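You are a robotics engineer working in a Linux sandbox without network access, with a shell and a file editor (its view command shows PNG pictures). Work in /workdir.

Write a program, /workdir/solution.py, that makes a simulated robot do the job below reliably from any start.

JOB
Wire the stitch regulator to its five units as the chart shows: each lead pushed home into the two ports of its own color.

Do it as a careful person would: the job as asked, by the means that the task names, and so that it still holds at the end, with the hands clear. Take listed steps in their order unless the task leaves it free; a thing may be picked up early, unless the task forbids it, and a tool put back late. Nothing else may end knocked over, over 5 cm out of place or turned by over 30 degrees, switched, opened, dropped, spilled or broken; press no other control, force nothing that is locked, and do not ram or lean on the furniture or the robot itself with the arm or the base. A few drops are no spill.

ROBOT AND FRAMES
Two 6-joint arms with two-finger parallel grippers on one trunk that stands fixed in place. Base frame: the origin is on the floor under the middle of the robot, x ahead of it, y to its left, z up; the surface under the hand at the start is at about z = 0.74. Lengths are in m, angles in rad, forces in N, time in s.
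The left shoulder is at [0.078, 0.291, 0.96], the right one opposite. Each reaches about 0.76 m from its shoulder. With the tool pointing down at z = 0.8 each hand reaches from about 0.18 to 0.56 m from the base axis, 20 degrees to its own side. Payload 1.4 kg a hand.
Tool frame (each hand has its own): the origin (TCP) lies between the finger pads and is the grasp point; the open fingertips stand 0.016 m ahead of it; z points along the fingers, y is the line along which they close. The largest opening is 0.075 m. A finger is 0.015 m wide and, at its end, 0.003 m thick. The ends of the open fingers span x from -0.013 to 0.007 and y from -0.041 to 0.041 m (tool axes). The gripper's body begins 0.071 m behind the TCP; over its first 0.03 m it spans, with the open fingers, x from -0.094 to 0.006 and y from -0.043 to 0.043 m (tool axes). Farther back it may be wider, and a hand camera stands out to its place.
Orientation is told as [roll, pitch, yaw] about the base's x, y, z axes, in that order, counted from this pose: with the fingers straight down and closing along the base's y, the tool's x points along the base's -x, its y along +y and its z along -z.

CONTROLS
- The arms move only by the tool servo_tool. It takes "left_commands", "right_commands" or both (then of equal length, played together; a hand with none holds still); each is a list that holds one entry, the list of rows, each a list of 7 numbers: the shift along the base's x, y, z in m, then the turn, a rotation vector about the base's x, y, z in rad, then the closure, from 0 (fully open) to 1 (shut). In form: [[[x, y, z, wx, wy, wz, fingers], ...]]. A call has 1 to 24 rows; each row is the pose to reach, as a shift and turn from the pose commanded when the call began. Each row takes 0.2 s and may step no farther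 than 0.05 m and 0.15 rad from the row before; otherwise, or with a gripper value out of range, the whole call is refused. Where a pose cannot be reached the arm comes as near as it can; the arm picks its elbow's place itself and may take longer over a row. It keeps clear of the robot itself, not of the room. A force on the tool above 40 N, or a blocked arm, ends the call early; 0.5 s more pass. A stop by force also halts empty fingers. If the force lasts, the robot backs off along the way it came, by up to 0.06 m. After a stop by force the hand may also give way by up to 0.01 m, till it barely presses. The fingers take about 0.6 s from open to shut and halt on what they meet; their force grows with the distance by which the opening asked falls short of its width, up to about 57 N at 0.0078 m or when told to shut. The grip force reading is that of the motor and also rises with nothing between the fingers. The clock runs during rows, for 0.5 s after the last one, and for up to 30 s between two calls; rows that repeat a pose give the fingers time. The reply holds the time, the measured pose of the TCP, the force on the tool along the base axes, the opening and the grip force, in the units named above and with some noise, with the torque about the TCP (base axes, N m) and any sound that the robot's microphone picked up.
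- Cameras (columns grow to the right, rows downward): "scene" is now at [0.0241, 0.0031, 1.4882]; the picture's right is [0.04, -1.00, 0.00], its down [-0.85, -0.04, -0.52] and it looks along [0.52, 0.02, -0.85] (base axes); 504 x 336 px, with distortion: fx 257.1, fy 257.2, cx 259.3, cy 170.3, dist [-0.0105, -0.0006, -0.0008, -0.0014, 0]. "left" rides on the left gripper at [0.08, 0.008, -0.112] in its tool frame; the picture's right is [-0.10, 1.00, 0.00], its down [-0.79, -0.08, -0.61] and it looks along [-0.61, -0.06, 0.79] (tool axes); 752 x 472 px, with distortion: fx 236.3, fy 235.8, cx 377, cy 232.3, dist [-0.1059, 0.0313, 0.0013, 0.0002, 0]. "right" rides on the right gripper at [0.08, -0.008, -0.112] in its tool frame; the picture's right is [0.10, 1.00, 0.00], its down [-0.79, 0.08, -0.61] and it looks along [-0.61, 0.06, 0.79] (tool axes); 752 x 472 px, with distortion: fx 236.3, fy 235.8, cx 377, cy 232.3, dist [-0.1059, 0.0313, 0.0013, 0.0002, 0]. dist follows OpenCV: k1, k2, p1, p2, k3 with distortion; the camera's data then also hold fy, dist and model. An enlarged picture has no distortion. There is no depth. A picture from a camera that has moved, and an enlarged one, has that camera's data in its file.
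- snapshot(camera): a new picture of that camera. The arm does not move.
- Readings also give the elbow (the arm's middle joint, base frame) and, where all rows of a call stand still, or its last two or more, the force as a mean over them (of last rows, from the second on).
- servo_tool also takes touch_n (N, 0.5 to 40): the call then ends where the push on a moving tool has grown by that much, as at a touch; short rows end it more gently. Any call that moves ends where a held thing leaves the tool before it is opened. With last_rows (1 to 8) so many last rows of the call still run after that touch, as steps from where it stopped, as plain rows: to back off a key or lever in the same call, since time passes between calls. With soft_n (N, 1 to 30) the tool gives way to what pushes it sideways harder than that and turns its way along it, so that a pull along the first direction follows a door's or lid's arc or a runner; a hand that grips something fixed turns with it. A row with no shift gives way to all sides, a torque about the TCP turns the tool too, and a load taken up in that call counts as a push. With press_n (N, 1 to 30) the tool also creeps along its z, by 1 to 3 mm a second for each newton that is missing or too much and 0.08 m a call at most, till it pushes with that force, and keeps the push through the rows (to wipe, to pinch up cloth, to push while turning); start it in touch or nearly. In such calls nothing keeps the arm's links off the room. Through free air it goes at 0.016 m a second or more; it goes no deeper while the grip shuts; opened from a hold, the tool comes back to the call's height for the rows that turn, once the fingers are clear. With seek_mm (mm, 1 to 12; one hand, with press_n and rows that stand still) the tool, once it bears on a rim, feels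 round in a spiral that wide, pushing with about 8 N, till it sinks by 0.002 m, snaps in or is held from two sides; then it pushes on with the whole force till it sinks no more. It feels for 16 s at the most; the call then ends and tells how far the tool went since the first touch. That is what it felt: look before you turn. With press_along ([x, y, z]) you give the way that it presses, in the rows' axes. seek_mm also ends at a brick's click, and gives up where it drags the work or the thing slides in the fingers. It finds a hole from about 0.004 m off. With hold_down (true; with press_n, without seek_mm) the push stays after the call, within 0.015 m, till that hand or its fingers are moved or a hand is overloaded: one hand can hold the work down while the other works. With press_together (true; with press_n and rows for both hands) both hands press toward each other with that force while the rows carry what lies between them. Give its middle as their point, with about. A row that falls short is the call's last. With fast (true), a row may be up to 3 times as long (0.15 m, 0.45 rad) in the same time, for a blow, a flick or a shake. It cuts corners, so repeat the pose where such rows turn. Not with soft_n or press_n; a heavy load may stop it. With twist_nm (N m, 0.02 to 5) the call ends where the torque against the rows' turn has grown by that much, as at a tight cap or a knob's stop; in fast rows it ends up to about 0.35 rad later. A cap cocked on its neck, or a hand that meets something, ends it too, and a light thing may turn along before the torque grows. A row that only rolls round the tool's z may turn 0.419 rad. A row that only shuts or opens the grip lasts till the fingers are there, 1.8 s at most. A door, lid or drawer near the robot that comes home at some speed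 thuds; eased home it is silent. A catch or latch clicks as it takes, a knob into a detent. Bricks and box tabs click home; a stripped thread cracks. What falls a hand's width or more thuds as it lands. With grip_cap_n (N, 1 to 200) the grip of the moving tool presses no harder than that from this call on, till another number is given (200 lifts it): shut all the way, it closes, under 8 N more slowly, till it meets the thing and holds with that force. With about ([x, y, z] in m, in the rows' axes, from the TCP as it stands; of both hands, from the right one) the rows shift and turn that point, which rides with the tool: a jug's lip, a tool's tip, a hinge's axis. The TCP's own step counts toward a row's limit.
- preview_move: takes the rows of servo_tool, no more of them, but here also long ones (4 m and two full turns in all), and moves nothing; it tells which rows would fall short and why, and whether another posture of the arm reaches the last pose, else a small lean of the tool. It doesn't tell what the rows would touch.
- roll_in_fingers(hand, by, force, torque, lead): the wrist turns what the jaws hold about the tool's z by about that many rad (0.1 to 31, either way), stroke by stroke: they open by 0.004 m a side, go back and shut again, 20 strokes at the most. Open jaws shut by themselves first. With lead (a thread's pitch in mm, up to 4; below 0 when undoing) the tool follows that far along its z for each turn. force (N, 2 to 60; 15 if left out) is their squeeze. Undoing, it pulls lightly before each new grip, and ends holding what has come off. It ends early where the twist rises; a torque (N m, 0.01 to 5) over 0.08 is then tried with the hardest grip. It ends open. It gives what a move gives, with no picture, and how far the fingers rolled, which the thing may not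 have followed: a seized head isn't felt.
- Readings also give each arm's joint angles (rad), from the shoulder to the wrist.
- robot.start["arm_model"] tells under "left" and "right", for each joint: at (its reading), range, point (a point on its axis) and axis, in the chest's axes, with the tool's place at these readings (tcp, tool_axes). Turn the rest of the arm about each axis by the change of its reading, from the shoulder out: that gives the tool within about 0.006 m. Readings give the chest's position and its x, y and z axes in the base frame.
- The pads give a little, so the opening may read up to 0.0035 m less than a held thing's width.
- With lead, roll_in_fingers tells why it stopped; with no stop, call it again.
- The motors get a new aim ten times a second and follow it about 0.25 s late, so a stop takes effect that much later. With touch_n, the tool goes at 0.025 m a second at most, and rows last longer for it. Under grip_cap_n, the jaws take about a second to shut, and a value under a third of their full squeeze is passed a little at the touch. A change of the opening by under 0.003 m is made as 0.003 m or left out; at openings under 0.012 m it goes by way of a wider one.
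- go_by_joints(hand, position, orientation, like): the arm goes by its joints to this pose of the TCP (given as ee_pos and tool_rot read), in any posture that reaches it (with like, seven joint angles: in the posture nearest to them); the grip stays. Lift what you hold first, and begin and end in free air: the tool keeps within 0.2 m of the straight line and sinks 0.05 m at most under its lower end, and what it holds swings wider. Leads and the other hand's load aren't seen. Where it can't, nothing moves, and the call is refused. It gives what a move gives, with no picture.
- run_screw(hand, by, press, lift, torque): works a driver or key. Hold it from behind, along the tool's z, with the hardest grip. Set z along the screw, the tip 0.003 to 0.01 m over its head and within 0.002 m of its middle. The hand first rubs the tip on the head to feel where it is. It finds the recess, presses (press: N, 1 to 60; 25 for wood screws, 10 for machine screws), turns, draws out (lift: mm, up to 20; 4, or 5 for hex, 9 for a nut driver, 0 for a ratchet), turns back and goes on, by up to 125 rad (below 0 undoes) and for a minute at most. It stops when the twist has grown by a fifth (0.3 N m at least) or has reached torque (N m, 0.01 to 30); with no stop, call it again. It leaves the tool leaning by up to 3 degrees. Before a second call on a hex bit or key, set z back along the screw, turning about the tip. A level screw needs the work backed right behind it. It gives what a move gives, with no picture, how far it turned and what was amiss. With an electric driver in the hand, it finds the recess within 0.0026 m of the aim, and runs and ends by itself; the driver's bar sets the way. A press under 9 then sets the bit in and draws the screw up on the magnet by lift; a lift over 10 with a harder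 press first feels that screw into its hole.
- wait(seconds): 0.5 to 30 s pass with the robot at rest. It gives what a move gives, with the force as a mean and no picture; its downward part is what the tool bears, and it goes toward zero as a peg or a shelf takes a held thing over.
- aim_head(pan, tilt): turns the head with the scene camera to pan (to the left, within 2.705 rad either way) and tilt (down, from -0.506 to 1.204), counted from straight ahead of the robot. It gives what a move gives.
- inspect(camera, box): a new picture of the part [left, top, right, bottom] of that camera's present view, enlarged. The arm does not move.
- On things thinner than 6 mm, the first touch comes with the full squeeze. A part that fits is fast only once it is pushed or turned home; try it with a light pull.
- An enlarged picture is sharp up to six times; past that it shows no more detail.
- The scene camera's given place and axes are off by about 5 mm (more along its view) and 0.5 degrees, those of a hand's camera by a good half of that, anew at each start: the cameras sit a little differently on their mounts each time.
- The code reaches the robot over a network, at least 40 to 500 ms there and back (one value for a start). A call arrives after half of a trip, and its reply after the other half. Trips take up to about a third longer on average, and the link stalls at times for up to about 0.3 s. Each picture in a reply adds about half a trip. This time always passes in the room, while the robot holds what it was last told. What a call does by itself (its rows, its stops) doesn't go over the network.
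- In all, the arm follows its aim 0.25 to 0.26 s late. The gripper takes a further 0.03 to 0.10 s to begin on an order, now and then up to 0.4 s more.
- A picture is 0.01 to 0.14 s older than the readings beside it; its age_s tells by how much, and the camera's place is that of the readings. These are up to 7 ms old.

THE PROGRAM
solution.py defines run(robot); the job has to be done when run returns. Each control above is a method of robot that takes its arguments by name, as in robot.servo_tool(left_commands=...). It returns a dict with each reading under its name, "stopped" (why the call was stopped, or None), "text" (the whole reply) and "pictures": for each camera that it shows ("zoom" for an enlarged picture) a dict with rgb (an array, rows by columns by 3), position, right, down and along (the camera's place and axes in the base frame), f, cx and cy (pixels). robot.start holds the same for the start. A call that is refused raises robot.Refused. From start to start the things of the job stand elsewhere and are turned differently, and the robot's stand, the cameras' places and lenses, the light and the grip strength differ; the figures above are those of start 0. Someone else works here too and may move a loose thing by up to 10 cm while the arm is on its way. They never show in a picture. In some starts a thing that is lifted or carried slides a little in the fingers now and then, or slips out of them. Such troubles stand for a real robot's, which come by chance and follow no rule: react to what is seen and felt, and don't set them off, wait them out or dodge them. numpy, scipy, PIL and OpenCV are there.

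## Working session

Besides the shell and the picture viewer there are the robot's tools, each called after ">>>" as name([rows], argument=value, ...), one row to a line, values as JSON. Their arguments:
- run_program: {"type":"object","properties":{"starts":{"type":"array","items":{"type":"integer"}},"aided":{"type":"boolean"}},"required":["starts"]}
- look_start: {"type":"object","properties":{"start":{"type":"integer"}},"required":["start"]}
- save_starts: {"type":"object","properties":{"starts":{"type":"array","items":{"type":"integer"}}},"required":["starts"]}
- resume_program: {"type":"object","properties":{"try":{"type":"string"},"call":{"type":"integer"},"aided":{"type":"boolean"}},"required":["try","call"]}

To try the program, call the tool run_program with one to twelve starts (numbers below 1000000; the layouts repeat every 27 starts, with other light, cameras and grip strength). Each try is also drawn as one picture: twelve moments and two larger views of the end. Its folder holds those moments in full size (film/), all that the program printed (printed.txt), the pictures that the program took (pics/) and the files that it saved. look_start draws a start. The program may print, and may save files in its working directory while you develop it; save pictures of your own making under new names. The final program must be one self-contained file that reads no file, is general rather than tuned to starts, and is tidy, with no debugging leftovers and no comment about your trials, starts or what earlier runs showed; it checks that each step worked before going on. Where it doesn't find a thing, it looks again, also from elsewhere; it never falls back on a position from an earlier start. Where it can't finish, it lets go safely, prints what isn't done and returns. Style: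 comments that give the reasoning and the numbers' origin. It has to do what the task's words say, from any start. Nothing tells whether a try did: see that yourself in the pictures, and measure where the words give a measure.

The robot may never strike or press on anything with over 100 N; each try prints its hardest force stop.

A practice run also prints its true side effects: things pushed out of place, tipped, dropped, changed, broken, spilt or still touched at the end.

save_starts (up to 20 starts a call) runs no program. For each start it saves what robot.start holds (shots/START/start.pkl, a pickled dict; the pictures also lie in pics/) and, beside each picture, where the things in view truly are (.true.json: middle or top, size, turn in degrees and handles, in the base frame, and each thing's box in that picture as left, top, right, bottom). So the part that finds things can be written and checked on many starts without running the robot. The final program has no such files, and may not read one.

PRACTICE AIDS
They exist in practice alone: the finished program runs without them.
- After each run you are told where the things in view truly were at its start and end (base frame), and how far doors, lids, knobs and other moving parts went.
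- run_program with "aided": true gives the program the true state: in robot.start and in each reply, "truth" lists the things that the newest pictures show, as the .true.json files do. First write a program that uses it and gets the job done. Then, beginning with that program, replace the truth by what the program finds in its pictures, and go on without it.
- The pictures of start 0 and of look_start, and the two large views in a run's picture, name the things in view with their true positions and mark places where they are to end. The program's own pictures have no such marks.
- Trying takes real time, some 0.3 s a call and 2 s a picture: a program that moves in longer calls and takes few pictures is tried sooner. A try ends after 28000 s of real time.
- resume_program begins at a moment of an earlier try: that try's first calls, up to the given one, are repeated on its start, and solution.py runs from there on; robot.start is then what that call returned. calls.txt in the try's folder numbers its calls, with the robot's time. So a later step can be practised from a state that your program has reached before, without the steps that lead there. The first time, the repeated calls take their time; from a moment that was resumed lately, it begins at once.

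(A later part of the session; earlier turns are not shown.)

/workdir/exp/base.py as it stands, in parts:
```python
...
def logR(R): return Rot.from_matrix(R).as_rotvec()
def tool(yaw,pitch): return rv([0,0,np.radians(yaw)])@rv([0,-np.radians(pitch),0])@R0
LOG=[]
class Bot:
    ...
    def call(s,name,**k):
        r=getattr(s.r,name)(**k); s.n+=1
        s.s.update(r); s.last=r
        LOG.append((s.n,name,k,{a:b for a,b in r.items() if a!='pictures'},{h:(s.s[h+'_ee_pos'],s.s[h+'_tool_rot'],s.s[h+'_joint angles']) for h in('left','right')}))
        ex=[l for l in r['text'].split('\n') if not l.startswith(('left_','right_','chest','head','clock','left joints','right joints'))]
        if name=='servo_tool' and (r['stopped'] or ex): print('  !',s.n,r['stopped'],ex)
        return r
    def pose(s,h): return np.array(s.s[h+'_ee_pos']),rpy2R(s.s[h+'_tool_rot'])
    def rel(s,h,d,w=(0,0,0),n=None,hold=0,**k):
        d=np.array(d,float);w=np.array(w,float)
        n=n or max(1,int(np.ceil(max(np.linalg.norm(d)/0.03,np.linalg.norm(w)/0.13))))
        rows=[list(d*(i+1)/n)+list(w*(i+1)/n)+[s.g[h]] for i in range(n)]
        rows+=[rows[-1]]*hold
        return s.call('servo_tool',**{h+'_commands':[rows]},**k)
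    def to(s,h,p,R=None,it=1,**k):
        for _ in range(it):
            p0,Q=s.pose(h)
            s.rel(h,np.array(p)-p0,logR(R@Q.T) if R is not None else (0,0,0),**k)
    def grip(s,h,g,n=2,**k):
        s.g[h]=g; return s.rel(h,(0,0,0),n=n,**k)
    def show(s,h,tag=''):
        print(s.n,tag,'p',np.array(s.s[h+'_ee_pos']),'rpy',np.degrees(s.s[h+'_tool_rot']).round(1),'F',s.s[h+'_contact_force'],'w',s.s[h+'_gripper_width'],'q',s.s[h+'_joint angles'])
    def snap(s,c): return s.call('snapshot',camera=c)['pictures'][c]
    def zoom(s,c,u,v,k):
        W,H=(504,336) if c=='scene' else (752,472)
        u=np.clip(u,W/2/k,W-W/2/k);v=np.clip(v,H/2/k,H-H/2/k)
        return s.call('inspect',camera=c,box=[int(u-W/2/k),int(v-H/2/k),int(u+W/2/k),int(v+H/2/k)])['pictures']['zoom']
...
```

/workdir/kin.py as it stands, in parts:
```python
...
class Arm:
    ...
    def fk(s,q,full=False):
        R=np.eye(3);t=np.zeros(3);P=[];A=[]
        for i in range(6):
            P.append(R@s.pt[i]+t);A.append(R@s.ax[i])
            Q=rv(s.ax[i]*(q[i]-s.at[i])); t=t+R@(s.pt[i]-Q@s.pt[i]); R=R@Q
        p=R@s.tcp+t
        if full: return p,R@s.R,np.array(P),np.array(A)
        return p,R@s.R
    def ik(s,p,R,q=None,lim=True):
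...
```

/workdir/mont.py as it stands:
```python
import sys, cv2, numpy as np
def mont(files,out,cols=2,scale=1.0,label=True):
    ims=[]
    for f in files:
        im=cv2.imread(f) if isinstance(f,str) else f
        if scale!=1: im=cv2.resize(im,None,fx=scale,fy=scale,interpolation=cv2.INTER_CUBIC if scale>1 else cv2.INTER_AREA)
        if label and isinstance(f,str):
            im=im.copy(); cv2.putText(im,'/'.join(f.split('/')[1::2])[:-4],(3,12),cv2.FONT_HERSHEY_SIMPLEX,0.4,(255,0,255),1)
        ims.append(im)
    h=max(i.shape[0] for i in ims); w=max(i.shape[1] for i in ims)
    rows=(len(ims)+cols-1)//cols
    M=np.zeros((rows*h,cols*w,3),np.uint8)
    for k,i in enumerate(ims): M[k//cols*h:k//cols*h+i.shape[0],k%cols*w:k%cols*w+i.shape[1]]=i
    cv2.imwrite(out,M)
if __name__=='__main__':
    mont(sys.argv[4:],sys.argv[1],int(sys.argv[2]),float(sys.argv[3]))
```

View /tmp/m.png

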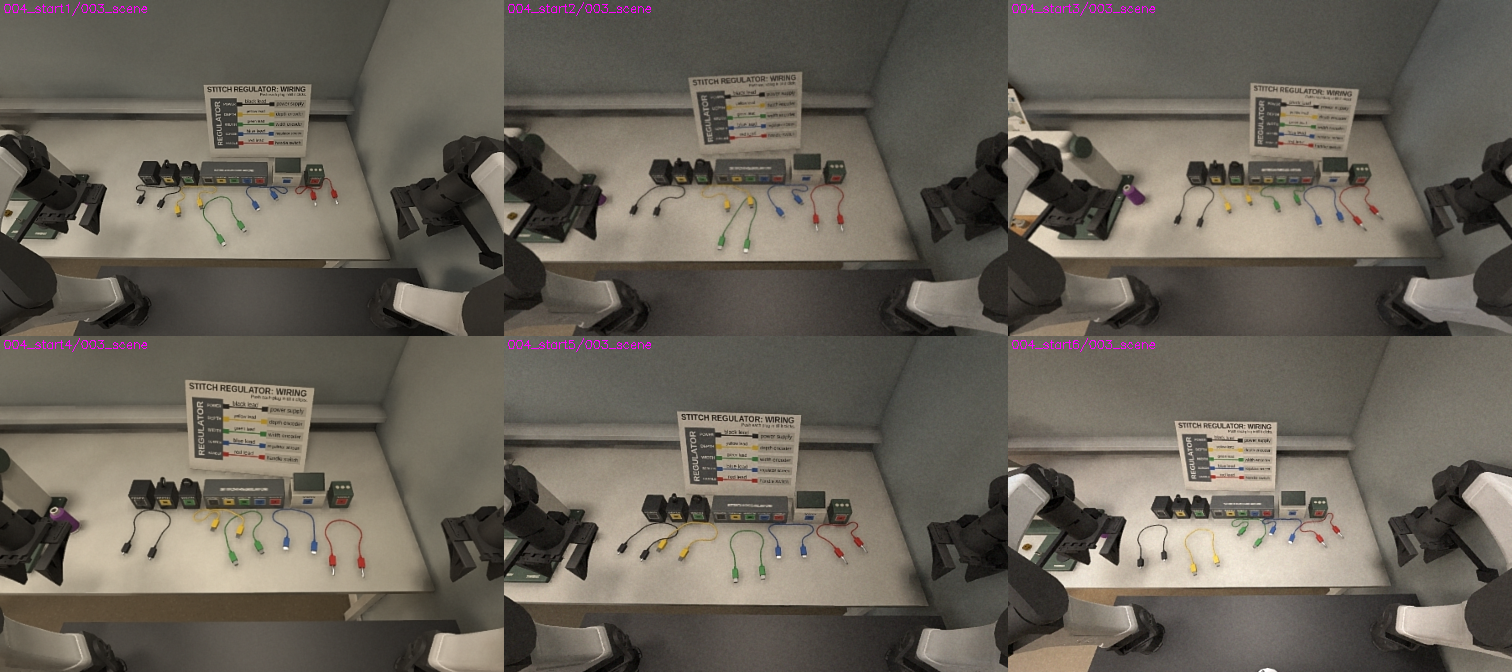

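View /tmp/m2.png

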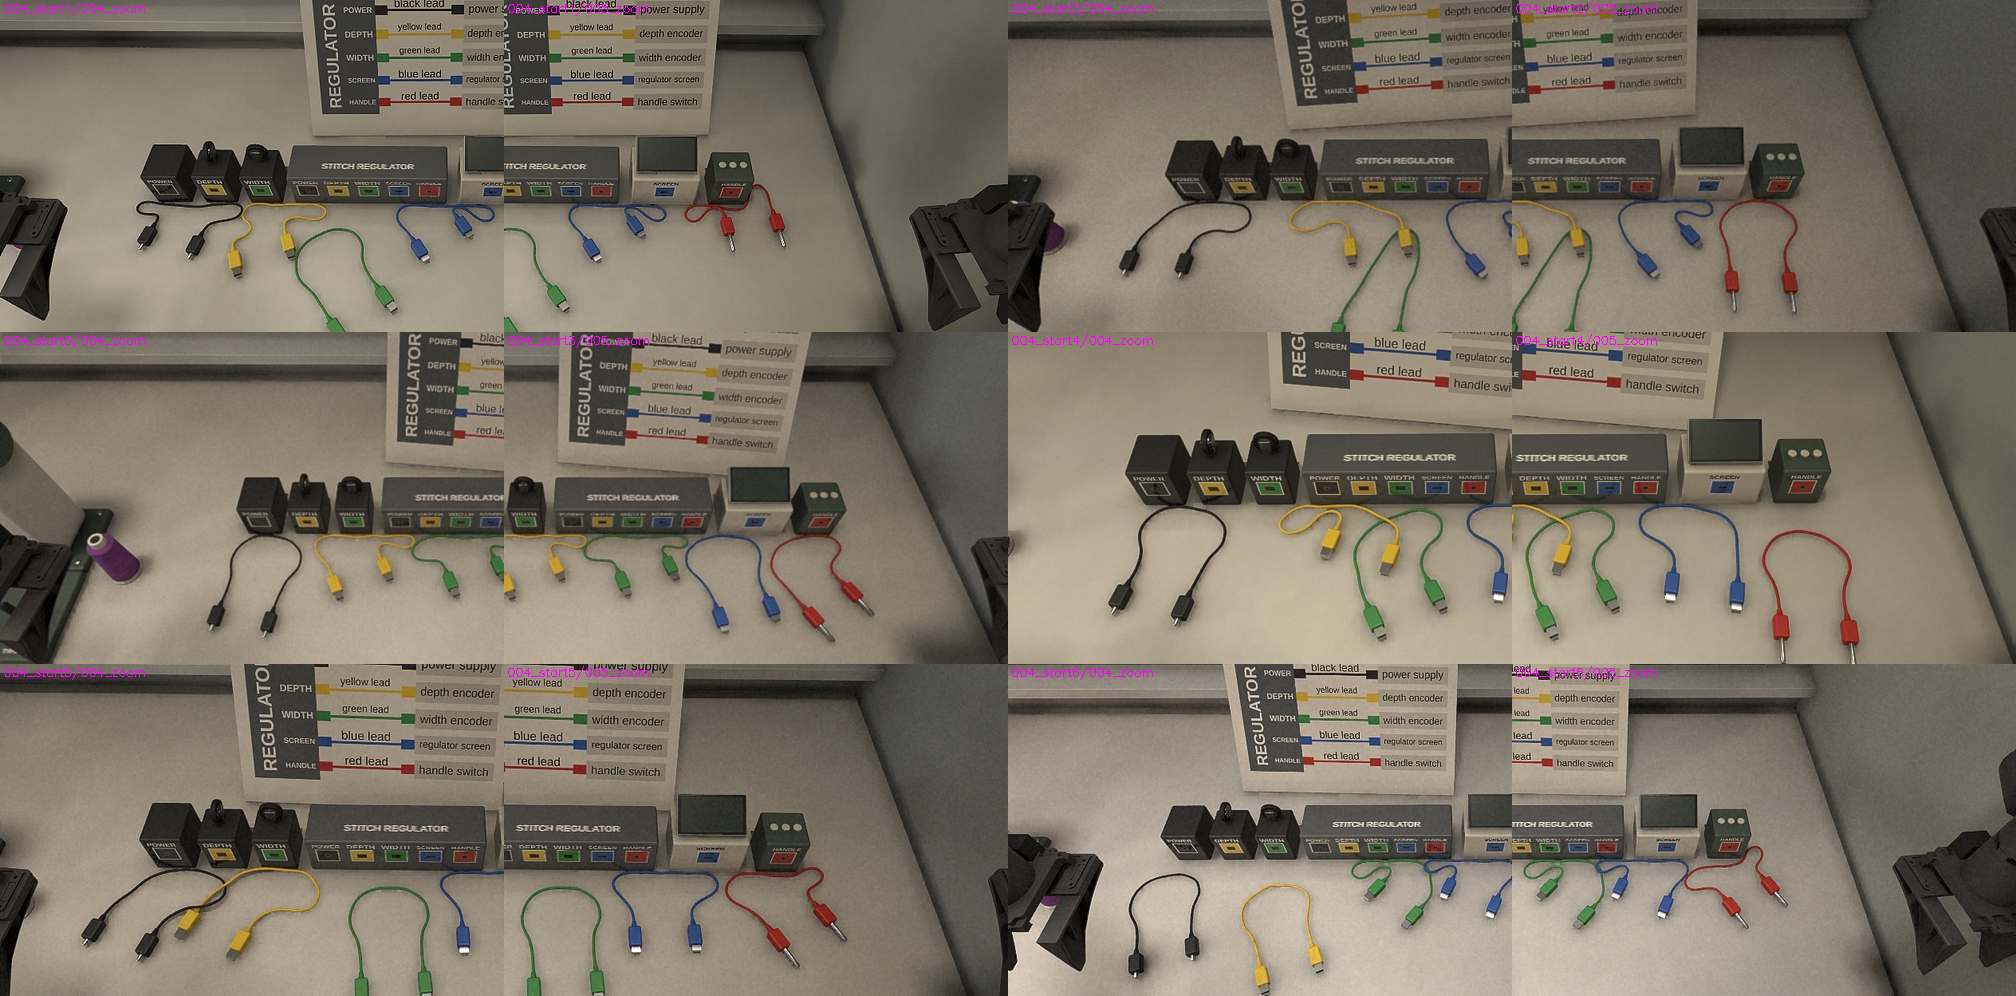

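```bash
cd /workdir; P=runs/005_start0/pics; python3 mont.py /tmp/m.png 2 1 $P/006_left.png $P/007_zoom.png $P/015_left.png $P/016_zoom.png $P/055_right.png $P/056_zoom.png;  python3 mont.py /tmp/m2.png 2 1 $P/023_zoom.png $P/030_zoom.png $P/038_zoom.png $P/045_zoom.png $P/029_left.png $P/044_right.png; head -12 runs/005_start0/calls.txt
```

```text
1 2.3 s servo_tool
2 4.5 s servo_tool
3 6.1 s servo_tool
4 7.1 s servo_tool
5 7.4 s snapshot
6 7.9 s inspect
7 9.7 s servo_tool
8 10.7 s servo_tool
9 11.0 s snapshot
10 11.4 s inspect
11 13.4 s servo_tool
12 14.4 s servo_tool
```

View /tmp/m.png

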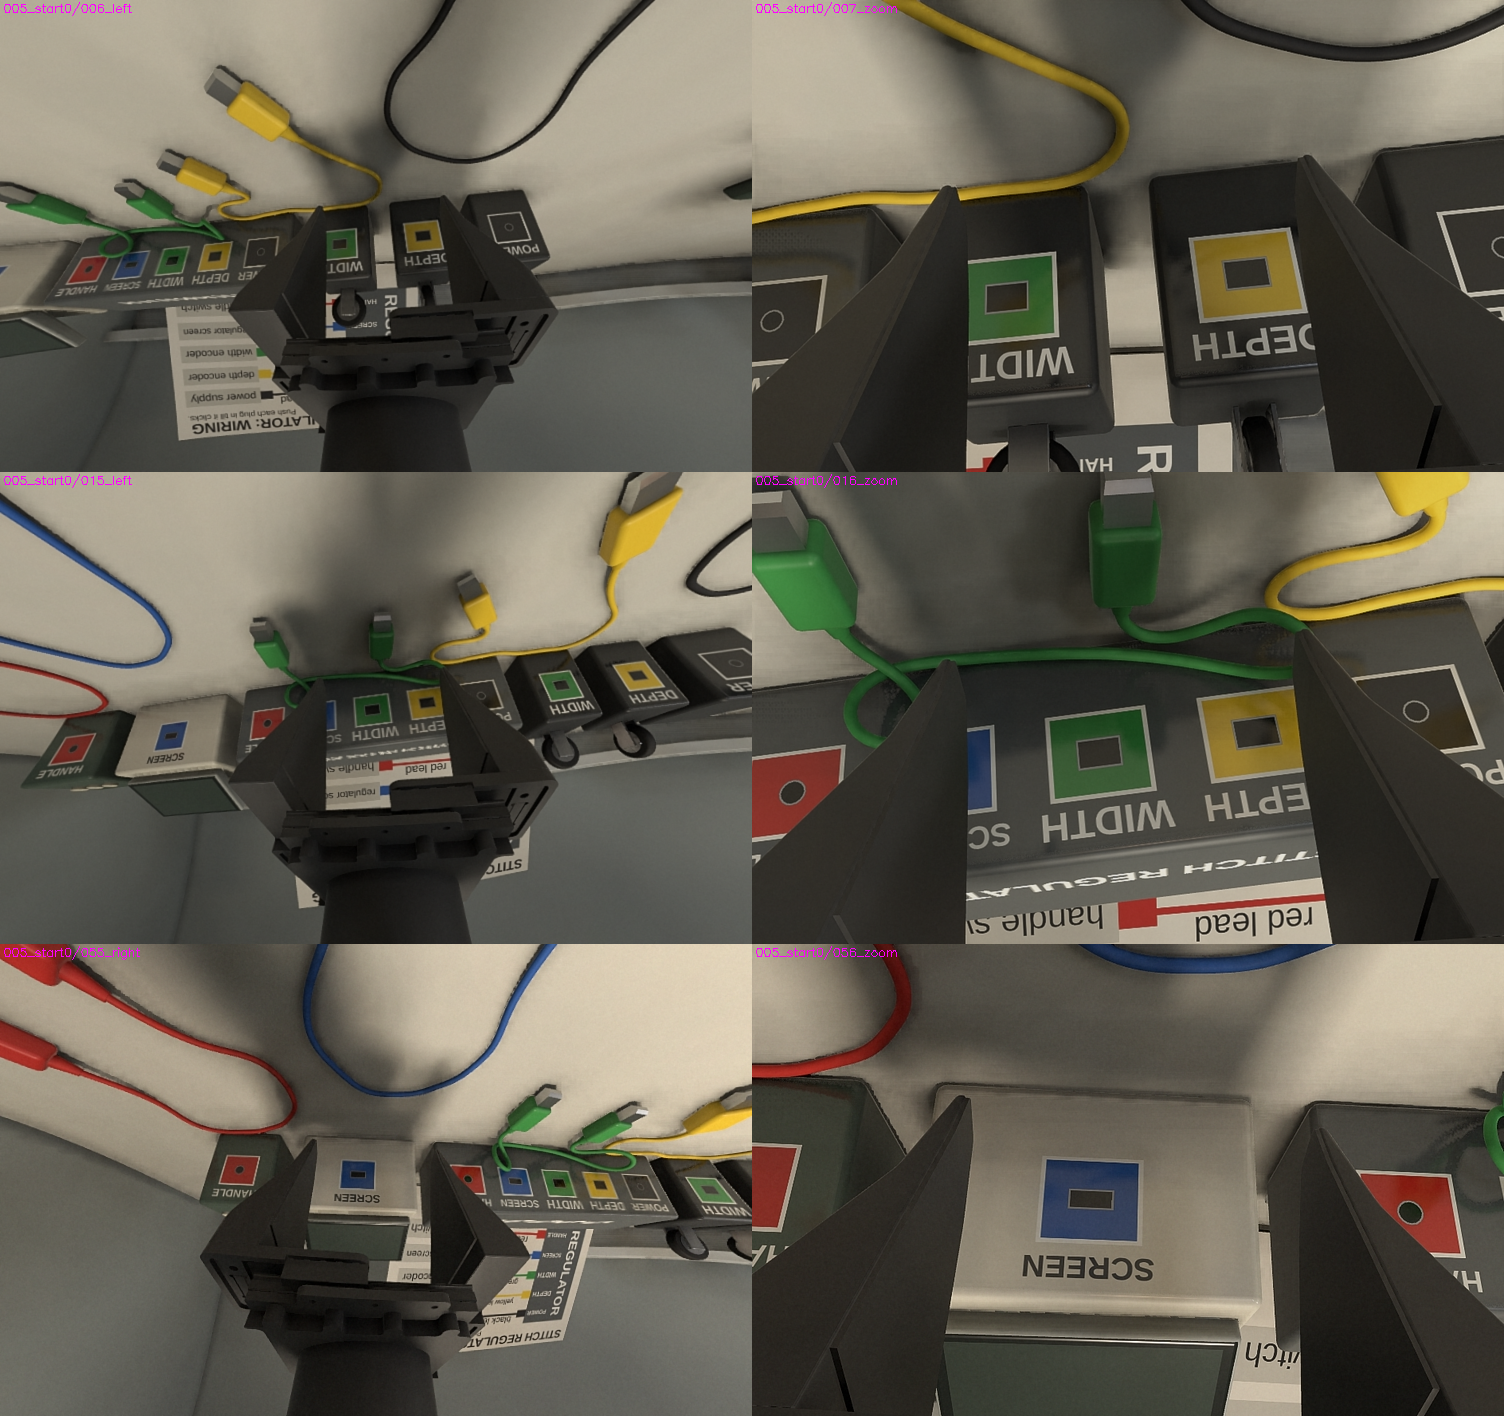

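View /tmp/m2.png

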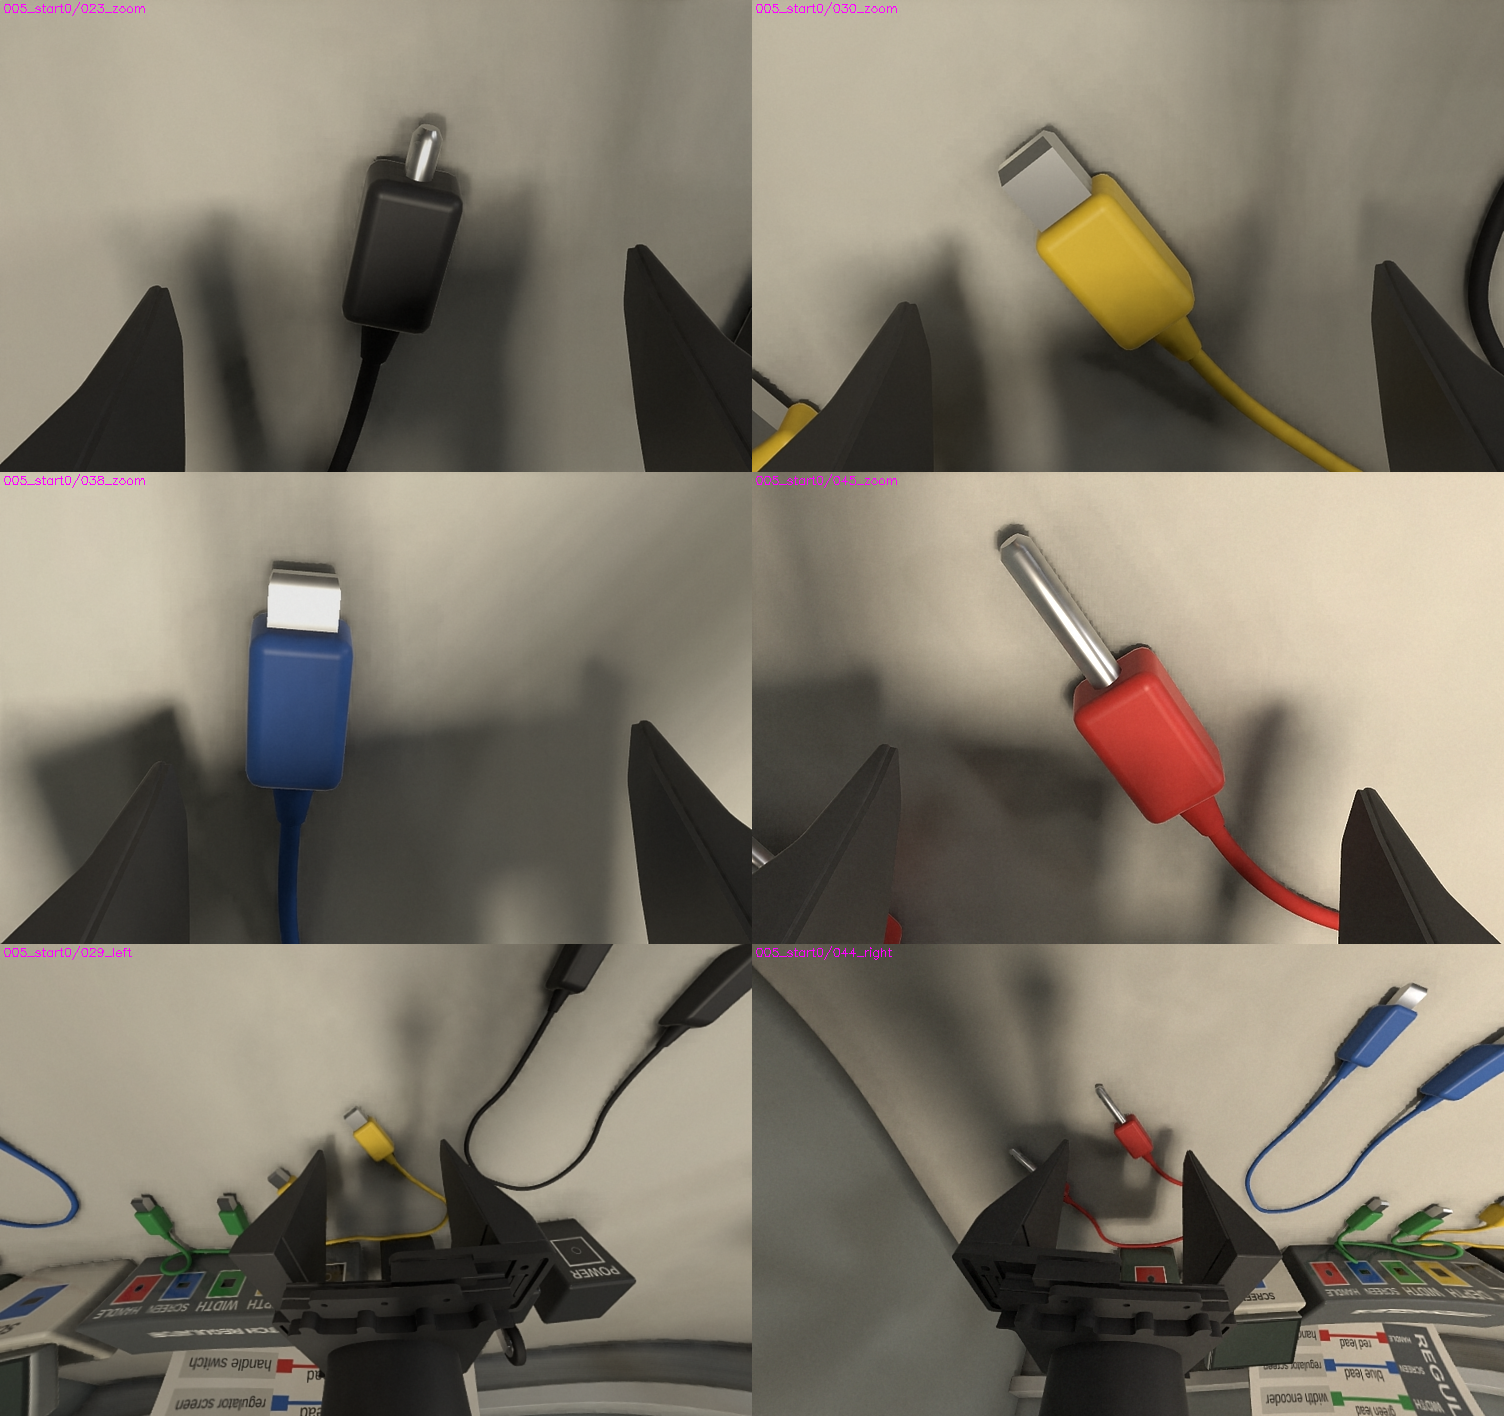

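```bash
cd /workdir; cat > vis0.py <<'EOF'
import numpy as np, cv2, json
from scipy.spatial.transform import Rotation as Rot
from scipy.ndimage import map_coordinates
np.set_printoptions(precision=4,suppress=True,linewidth=200)
def load(f):
    d=json.load(open(f[:-4]+'.json')); d['rgb']=cv2.imread(f)[:,:,::-1].copy(); return d
class Cam:
    def __init__(s,d):
        s.p=np.array(d['position'],float); M=np.array([d['right'],d['down'],d['along']],float).T
        u,_,v=np.linalg.svd(M); s.R=u@v
        s.K=np.array([[d['f'],0,d['cx']],[0,d.get('fy',d['f']),d['cy']],[0,0,1.]]); s.D=np.array(d.get('dist',[0]*5),float); s.rgb=d['rgb']
    def proj(s,P,x=None):
        p,R=s.p,s.R
        if x is not None: p=p+x[:3]; R=Rot.from_rotvec(x[3:6]).as_matrix()@R
        X=(np.asarray(P)-p)@R; a=X[...,0]/X[...,2]; b=X[...,1]/X[...,2]; r=a*a+b*b; k1,k2,p1,p2,k3=s.D
        g=1+r*(k1+r*(k2+r*k3))
        return np.stack([s.K[0,0]*(a*g+2*p1*a*b+p2*(r+2*a*a))+s.K[0,2],s.K[1,1]*(b*g+p1*(r+2*b*b)+2*p2*a*b)+s.K[1,2]],-1)
    def ray(s,uv):
        n=cv2.undistortPoints(np.array(uv,float).reshape(-1,1,2),s.K,s.D).reshape(-1,2)
        return np.c_[n,np.ones(len(n))]@s.R.T
    def hit(s,uv,ax,val):
        r=s.ray(uv); return s.p+r*((val-s.p[ax])/r[:,ax])[:,None]
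def front(c,x,ys=(0.36,-0.32),zs=(0.87,0.73),res=0.0004):
    Y,Z=np.meshgrid(np.arange(ys[0],ys[1],-res),np.arange(zs[0],zs[1],-res))
    uv=c.proj(np.stack([np.full_like(Y,x),Y,Z],-1)).astype('f4')
    return cv2.remap(c.rgb,uv[...,0],uv[...,1],cv2.INTER_CUBIC)
EOF
python3 - <<'EOF'
from vis0 import *
P='runs/003_start0/pics/'
c=Cam(load(P+'004_zoom.png'))
print(c.hit(np.array([[330,442],[615,444],[80,443]])/1.6,2,0.74))
print(c.hit(np.array([[308,497],[424,505]])/1.6,2,0.75))
x=0.548
ims=[front(Cam(load(P+f'00{k}_zoom.png')),x) for k in (4,5,7)]
im=np.vstack(ims)
for k in range(0,1700,125): cv2.line(im,(k,0),(k,8),(255,0,255),1); cv2.putText(im,f'{0.36-k*0.0004:.2f}',(k,20),0,0.4,(255,0,255))
cv2.imwrite('/tmp/m.png',im[:,:,::-1])
EOF
```

```text
[[ 0.559   0.0529  0.74  ]
 [ 0.5576 -0.1591  0.74  ]
 [ 0.5576  0.2388  0.74  ]]
[[ 0.504   0.0662  0.75  ]
 [ 0.4975 -0.0164  0.75  ]]
```

View /tmp/m.png

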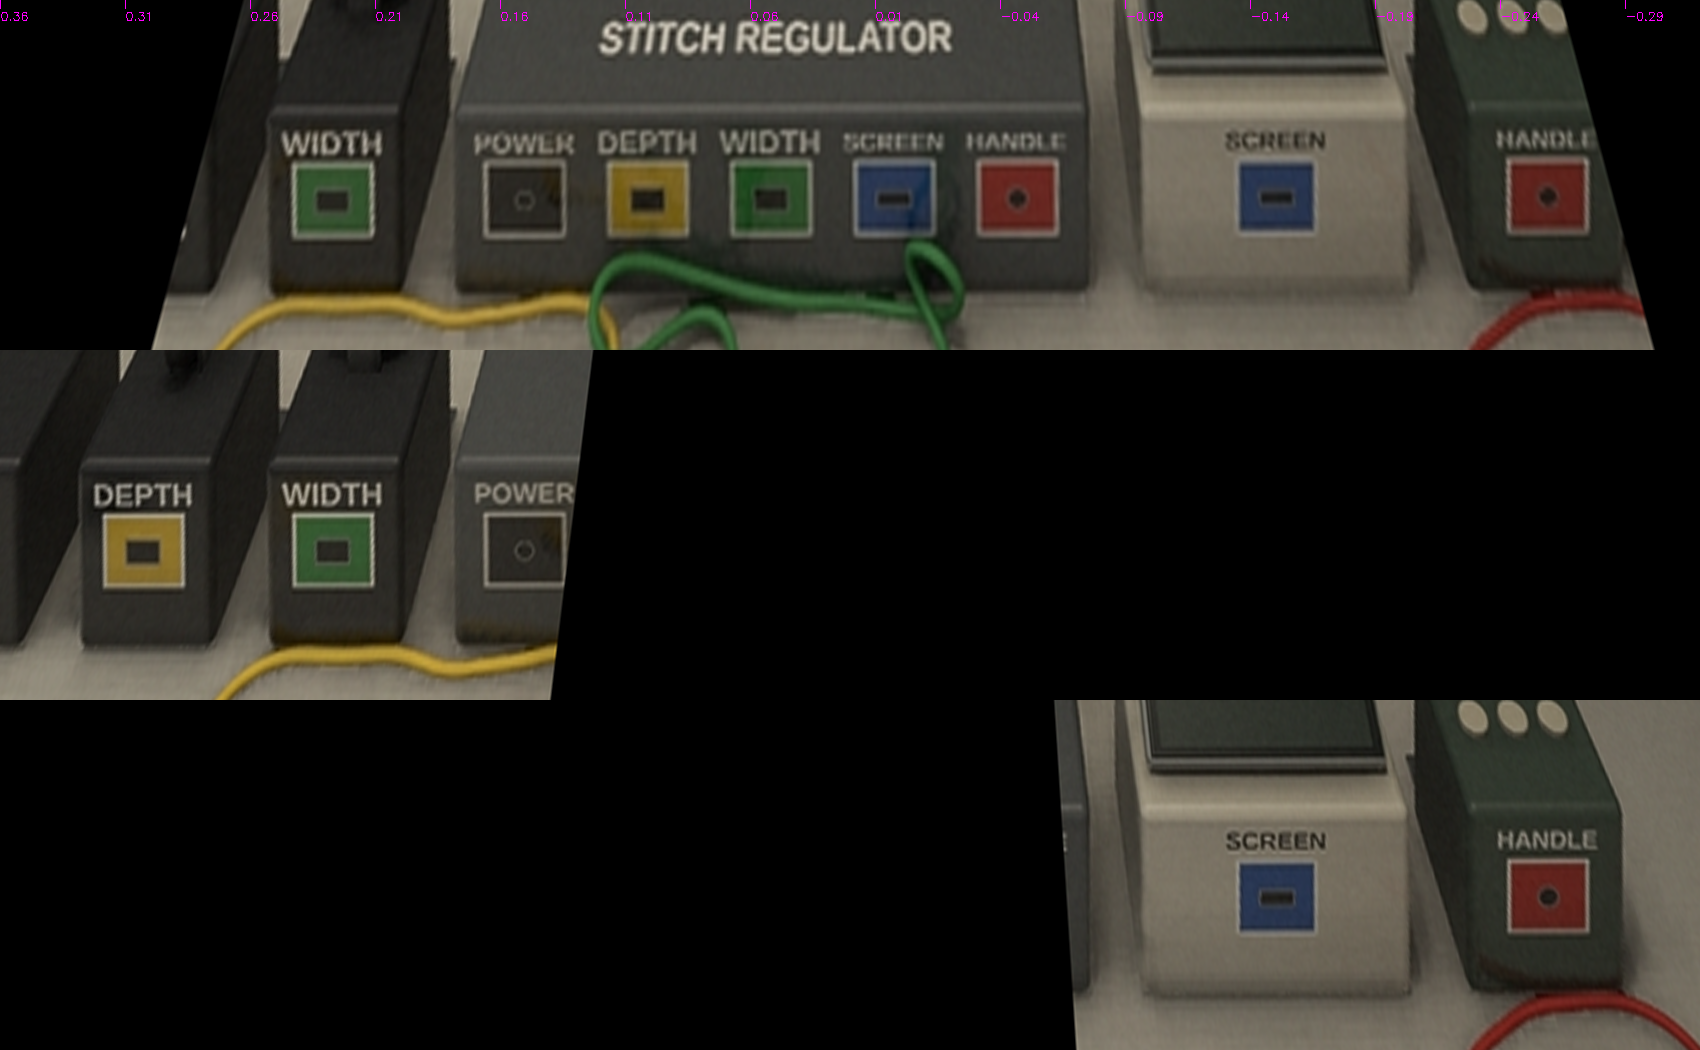

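```bash
cd /workdir; cat >> vis0.py <<'EOF'
from scipy.optimize import least_squares
from scipy.ndimage import gaussian_filter1d
COL=['black','yellow','green','black','yellow','green','blue','red','blue','red']
PY=np.array([0.335,0.255,0.1775,0.1,0.05,0,-0.05,-0.1,-0.205,-0.315])
def colmaps(rgb):
    a=cv2.GaussianBlur(rgb.astype('f4'),(0,0),0.8); r,g,b=a[...,0],a[...,1],a[...,2]; m=a.max(2)+10
    return dict(yellow=(np.minimum(r,g)-b)/m-0.2-np.maximum(0,g-r)/m,green=(g-np.maximum(r,b))/m*1.3,blue=(b-np.maximum(r,g))/m*1.3,red=(r-np.maximum(g,b))/m-0.1)
def samp(im,uv): return map_coordinates(im,[uv[...,1],uv[...,0]],order=1,mode='constant',cval=np.nan)
def frame_pts(n=9):
    t=np.linspace(-0.85,0.85,n); o=np.ones(n)
    S=np.r_[np.c_[o,t],np.c_[-o,t],np.c_[t,o],np.c_[t,-o]]; N=np.r_[np.c_[o,0*o],np.c_[-o,0*o],np.c_[0*o,o],np.c_[0*o,-o]]
    return S,N
def pts(g,idx,S):
    X,Y,Z,hw,hh=g['X'],g['Y'],g['Z'],g['hw'],g['hh']
    return np.c_[X[idx],Y[idx]+S[:,0]*hw,Z[idx]+S[:,1]*hh]
def coarse(c,g):
    cm=colmaps(c.rgb); best=(-1,)
    S=frame_pts(3)[0]*0.75
    P={i:pts(g,np.full(len(S),i),S) for i in range(10) if COL[i]!='black'}
    for roll in np.radians(np.arange(-6,7,2)):
        uv={i:c.proj(P[i],np.r_[0,0,0,roll*c.R[:,2]]) for i in P}
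        f=c.K[0,0]
        for du in np.arange(-0.2,0.2,0.012):
            for dv in np.arange(-0.2,0.2,0.012):
                pass
    return
def edges(c,g,x,reach,W):
    S,N=frame_pts(); idx=np.repeat(np.arange(10),len(S)); S=np.tile(S,(10,1)); N=np.tile(N,(10,1))
    P=pts(g,idx,S); t=np.arange(-reach,reach+1e-9,0.0001)
    Q=P[:,None]+t[None,:,None]*np.c_[0*N[:,0],N][:,None]
    v=samp(W,c.proj(Q,x)); ok=~np.isnan(v).any(1); v=np.nan_to_num(v)
    d=gaussian_filter1d(v,2,axis=1,order=1); k=d[:,1:-1].argmax(1)+1; i=np.arange(len(k))
    a,b,e=d[i,k-1],d[i,k],d[i,k+1]; off=0.5*(a-e)/np.minimum(a-2*b+e,-1e-6); tt=t[k]+np.clip(off,-1,1)*0.0001
    ok&=(b>2.5)&(k>1)&(k<len(t)-2)
    E=P+tt[:,None]*np.c_[0*N[:,0],N]; uv=c.proj(E,x)
    T=c.proj(E+1e-3*np.c_[0*N[:,0],N[:,1],N[:,0]],x)-uv; n=np.c_[-T[:,1],T[:,0]]; n/=np.linalg.norm(n,axis=1)[:,None]
    return idx[ok],S[ok],uv[ok],n[ok]
EOF
cat > ba.py <<'EOF'
from vis0 import *
import pickle
P='runs/005_start0/pics/'
names=['006_left','010_left','015_left','050_right','055_right','059_right','007_zoom','011_zoom','016_zoom','051_zoom','056_zoom','060_zoom']
g=dict(X=np.full(10,0.546),Y=PY+0.05,Z=np.full(10,0.778),hw=0.0155,hh=0.0138)
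cams=[Cam(load(P+n+'.png')) for n in names]; xs=[]
for k,c in enumerate(cams):
    W=c.rgb.min(2).astype('f4')
    if k<6:
        cm=colmaps(c.rgb); S=frame_pts(3)[0]*0.75
        Pp={i:pts(g,np.full(len(S),i),S) for i in range(10) if COL[i]!='black'}
        def sc(x): return sum(np.nansum(np.clip(samp(cm[COL[i]],c.proj(Pp[i],x)),0,0.4)) for i in Pp)
        rng=np.random.default_rng(0); x=np.zeros(6); bs=sc(x)
        for it in range(1500):
            y=(x if it>400 else 0)+rng.normal(size=6)*np.r_[[0.006]*3,[0.04]*3]*(1 if it<400 else rng.choice([0.1,0.3])); v=sc(y)
            if v>bs: bs,x=v,y
    else: x=xs[k-6].copy()
    for reach in (0.004,0.003,0.002,0.002):
        idx,S,uv,n=edges(c,g,x,reach,W)
        r=least_squares(lambda x:np.r_[((c.proj(pts(g,idx,S),x)-uv)*n).sum(1),x[:3]/0.01,x[3:]/0.1],x,loss='cauchy',f_scale=0.7,x_scale=0.01); x=r.x
    xs.append(x); print(names[k],len(idx),np.median(abs(r.fun)).round(2),x[:3]*1e3,np.degrees(x[3:]))
def unpack(v):
    h=dict(g); h['Y']=g['Y']+v[:10]; h['X']=g['X']+v[10:20]; h['Z']=g['Z']+v[20:30]; h['hw']=g['hw']+v[30]; h['hh']=g['hh']+v[31]
    return h
v=np.r_[np.zeros(34),np.ravel(xs[:6])]
for it in range(3):
    h=unpack(v); X=v[34:].reshape(-1,6)
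    ob=[edges(c,h,X[k%6],0.002,c.rgb.min(2).astype('f4')) for k,c in enumerate(cams)]
    def f(v):
        h=unpack(v); X=v[34:].reshape(-1,6); R=[]
        for k,c in enumerate(cams):
            idx,S,uv,n=ob[k]; z=c.K[0,0]/236.3
            R.append(((c.proj(pts(h,idx,S),X[k%6])+(v[32:34]*1000*(z-1))-uv)*n).sum(1))
        return np.r_[np.concatenate(R),v[3:8]/1e-6,v[13:18]/1e-6,v[23:28]/1e-6,v[10:30]/1e-4]
    r=least_squares(f,v,loss='cauchy',f_scale=0.5,x_scale=0.001); v=r.x; print(np.median(abs(r.fun)))
h=unpack(v); print(h['Y']-0.05,h['X'],h['Z'],h['hw'],h['hh'],v[32:34]*1000,sep='\n')
X=v[34:].reshape(-1,6)
for k in range(6): print(names[k],X[k,:3]*1e3,np.degrees(X[k,3:]))
pickle.dump((h,X),open('/tmp/ba.pkl','wb'))
EOF
time python3 ba.py
```

```text
006_left 213 0.32 [ 3.873  -2.9058  6.141 ] [ 1.3662  5.5017 -0.1302]
010_left 229 0.33 [5.4911 2.6679 6.7955] [ 2.2295  5.5471 -0.0253]
015_left 277 0.34 [7.1987 6.2257 5.769 ] [ 3.1832  4.9989 -0.1608]
050_right 183 0.32 [ 1.3148 -1.0488  5.2327] [ 2.226   1.9299 -0.7257]
055_right 251 0.34 [ 3.1399 -2.2862  6.4711] [ 1.9227  2.9147 -0.7034]
059_right 281 0.37 [ 5.0217 -2.5866  6.9324] [ 1.4961  3.9022 -0.7767]
007_zoom 96 0.14 [ 5.4307 -4.3252  6.4333] [1.4806 5.8573 0.0763]
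011_zoom 82 0.19 [ 6.4422 -0.5201  6.4652] [2.4999 5.693  0.501 ]
016_zoom 120 0.18 [6.2911 5.6788 3.641 ] [ 3.2649  4.4967 -0.0012]
051_zoom 49 0.18 [-4.0384  5.6017 -1.9123] [ 1.4639 -0.2379 -2.1967]
056_zoom 75 0.2 [ 2.0234 -3.2115  3.1025] [ 1.9891  2.0813 -0.5039]
060_zoom 104 0.22 [ 2.7746 -3.41    2.4884] [ 1.5912  2.6707 -0.5781]
0.17352379493456543
0.17499630293969284
0.17514357651631696
[ 0.3349  0.255   0.178   0.1     0.05   -0.     -0.05   -0.1    -0.2049 -0.3147]
[0.546 0.546 0.546 0.546 0.546 0.546 0.546 0.546 0.546 0.546]
[0.778 0.778 0.778 0.778 0.778 0.778 0.778 0.778 0.778 0.778]
0.015039319603913496
0.013552167493012586
[0.5753 0.5607]
006_left [ 1.0122 -2.6459 -1.152 ] [ 1.3478  3.4501 -0.1741]
010_left [ 1.7819  2.8252 -1.4286] [ 2.2288  3.183  -0.0043]
015_left [ 3.3695  6.1111 -2.582 ] [ 3.2027  2.5612 -0.0658]
050_right [-0.4134 -1.776  -2.1459] [ 2.323   0.0058 -0.4736]
055_right [-0.0428 -2.9202 -2.2281] [ 1.9874  0.5011 -0.5251]
059_right [ 0.2015 -2.8285 -3.4704] [ 1.5478  0.8965 -0.6686]
real	0m5.802s
user	0m7.278s
sys	0m0.080s
```

```bash
cd /workdir; python3 - <<'EOF'
import re
k=open('kin.py').read()
arm=k[k.index('J=[0'):k.index('def tool')]
b=open('exp/base.py').read()
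b=b.replace('LOG=[]',arm+'LOG=[]')
b=b.replace("s.n=0\n","s.n=0\n        s.A={h:Arm(robot.start['arm_model'][h]) for h in s.g} if 'arm_model' in robot.start else None\n",1)
b=b.replace("    def grip(","""    def q(s,h): return s.A[h].ik(*s.pose(h),np.array(s.s[h+'_joint angles'])[J],lim=False)[0]
    def jpath(s,h,qs,**k):
        p0,Q=s.pose(h); rows=[]
        for q in qs:
            p,R=s.A[h].fk(q); rows.append(list(p-p0)+list(logR(R@Q.T))+[s.g[h]])
        return s.call('servo_tool',**{h+'_commands':[rows]},**k)
    def jto(s,h,q1):
        while True:
            q0=s.q(h); (p0,Q0),(p1,Q1)=s.A[h].fk(q0),s.A[h].fk(q1)
            n=int(max(np.linalg.norm(p1-p0)/0.03,np.abs(q1-q0).sum()/0.14))+1
            s.jpath(h,[q0+(q1-q0)*(i+1)/n for i in range(min(n,18))])
            if n<=18 or s.last['stopped']: return
    def grip(""")
open('exp/base.py','w').write(b)
EOF
cat > exp/e2.py <<'EOF'
def main(b):
    rng=np.random.default_rng(1)
    b.to('right',[0.24,-0.30,0.98],tool(0,0))
    for h,sg in (('left',1),('right',-1)):
        b.to(h,[0.38,0.2*sg,0.88],tool(0,10))
        n=0
        while n<12:
            p=[rng.uniform(0.32,0.46),sg*rng.uniform(-0.02,0.3),rng.uniform(0.84,0.87)]; yaw=rng.uniform(-70,70); pt=rng.uniform(0,32)
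            q,e=b.A[h].ik(np.array(p),tool(yaw,pt),b.q(h))
            if e>1e-4 or q[2]<0.4 or abs(q[3])>1.4: continue
            n+=1; b.jto(h,q); b.snap(h)
        b.to(h,[0.40,0.12*sg,0.86],tool(0,30))
        b.to(h,[0.47,0.12*sg,0.81],tool(0,30),it=2)
        if h=='left':
          for ax in (1,2,0):
            d=np.zeros(3); d[ax]=0.001
            for s in [1]*6+[-1]*8+[1]*2:
                b.rel(h,s*d); b.show(h,f'{ax} {s}')
        b.grip(h,0.76); b.zoom(h,377,232,3); b.grip(h,1); b.zoom(h,377,232,3); b.grip(h,0)
        b.to(h,[0.36,0.2*sg,0.90],tool(0,10))
        b.to(h,[0.24,0.30*sg,0.98],tool(0,0))
    b.to('left',[0.40,0.12,0.86],tool(0,0)); b.grip('left',0.76)
    q,e=b.A['right'].ik(np.array([0.40,-0.03,0.86]),tool(90,45),b.q('right')); print(q,e)
    b.jto('right',q); b.snap('right')
    b.to('left',[0.40,0.14,0.86],tool(-60,0)); b.snap('right')
EOF
cat exp/base.py exp/e2.py > solution.py
```

```text
(no output)
```

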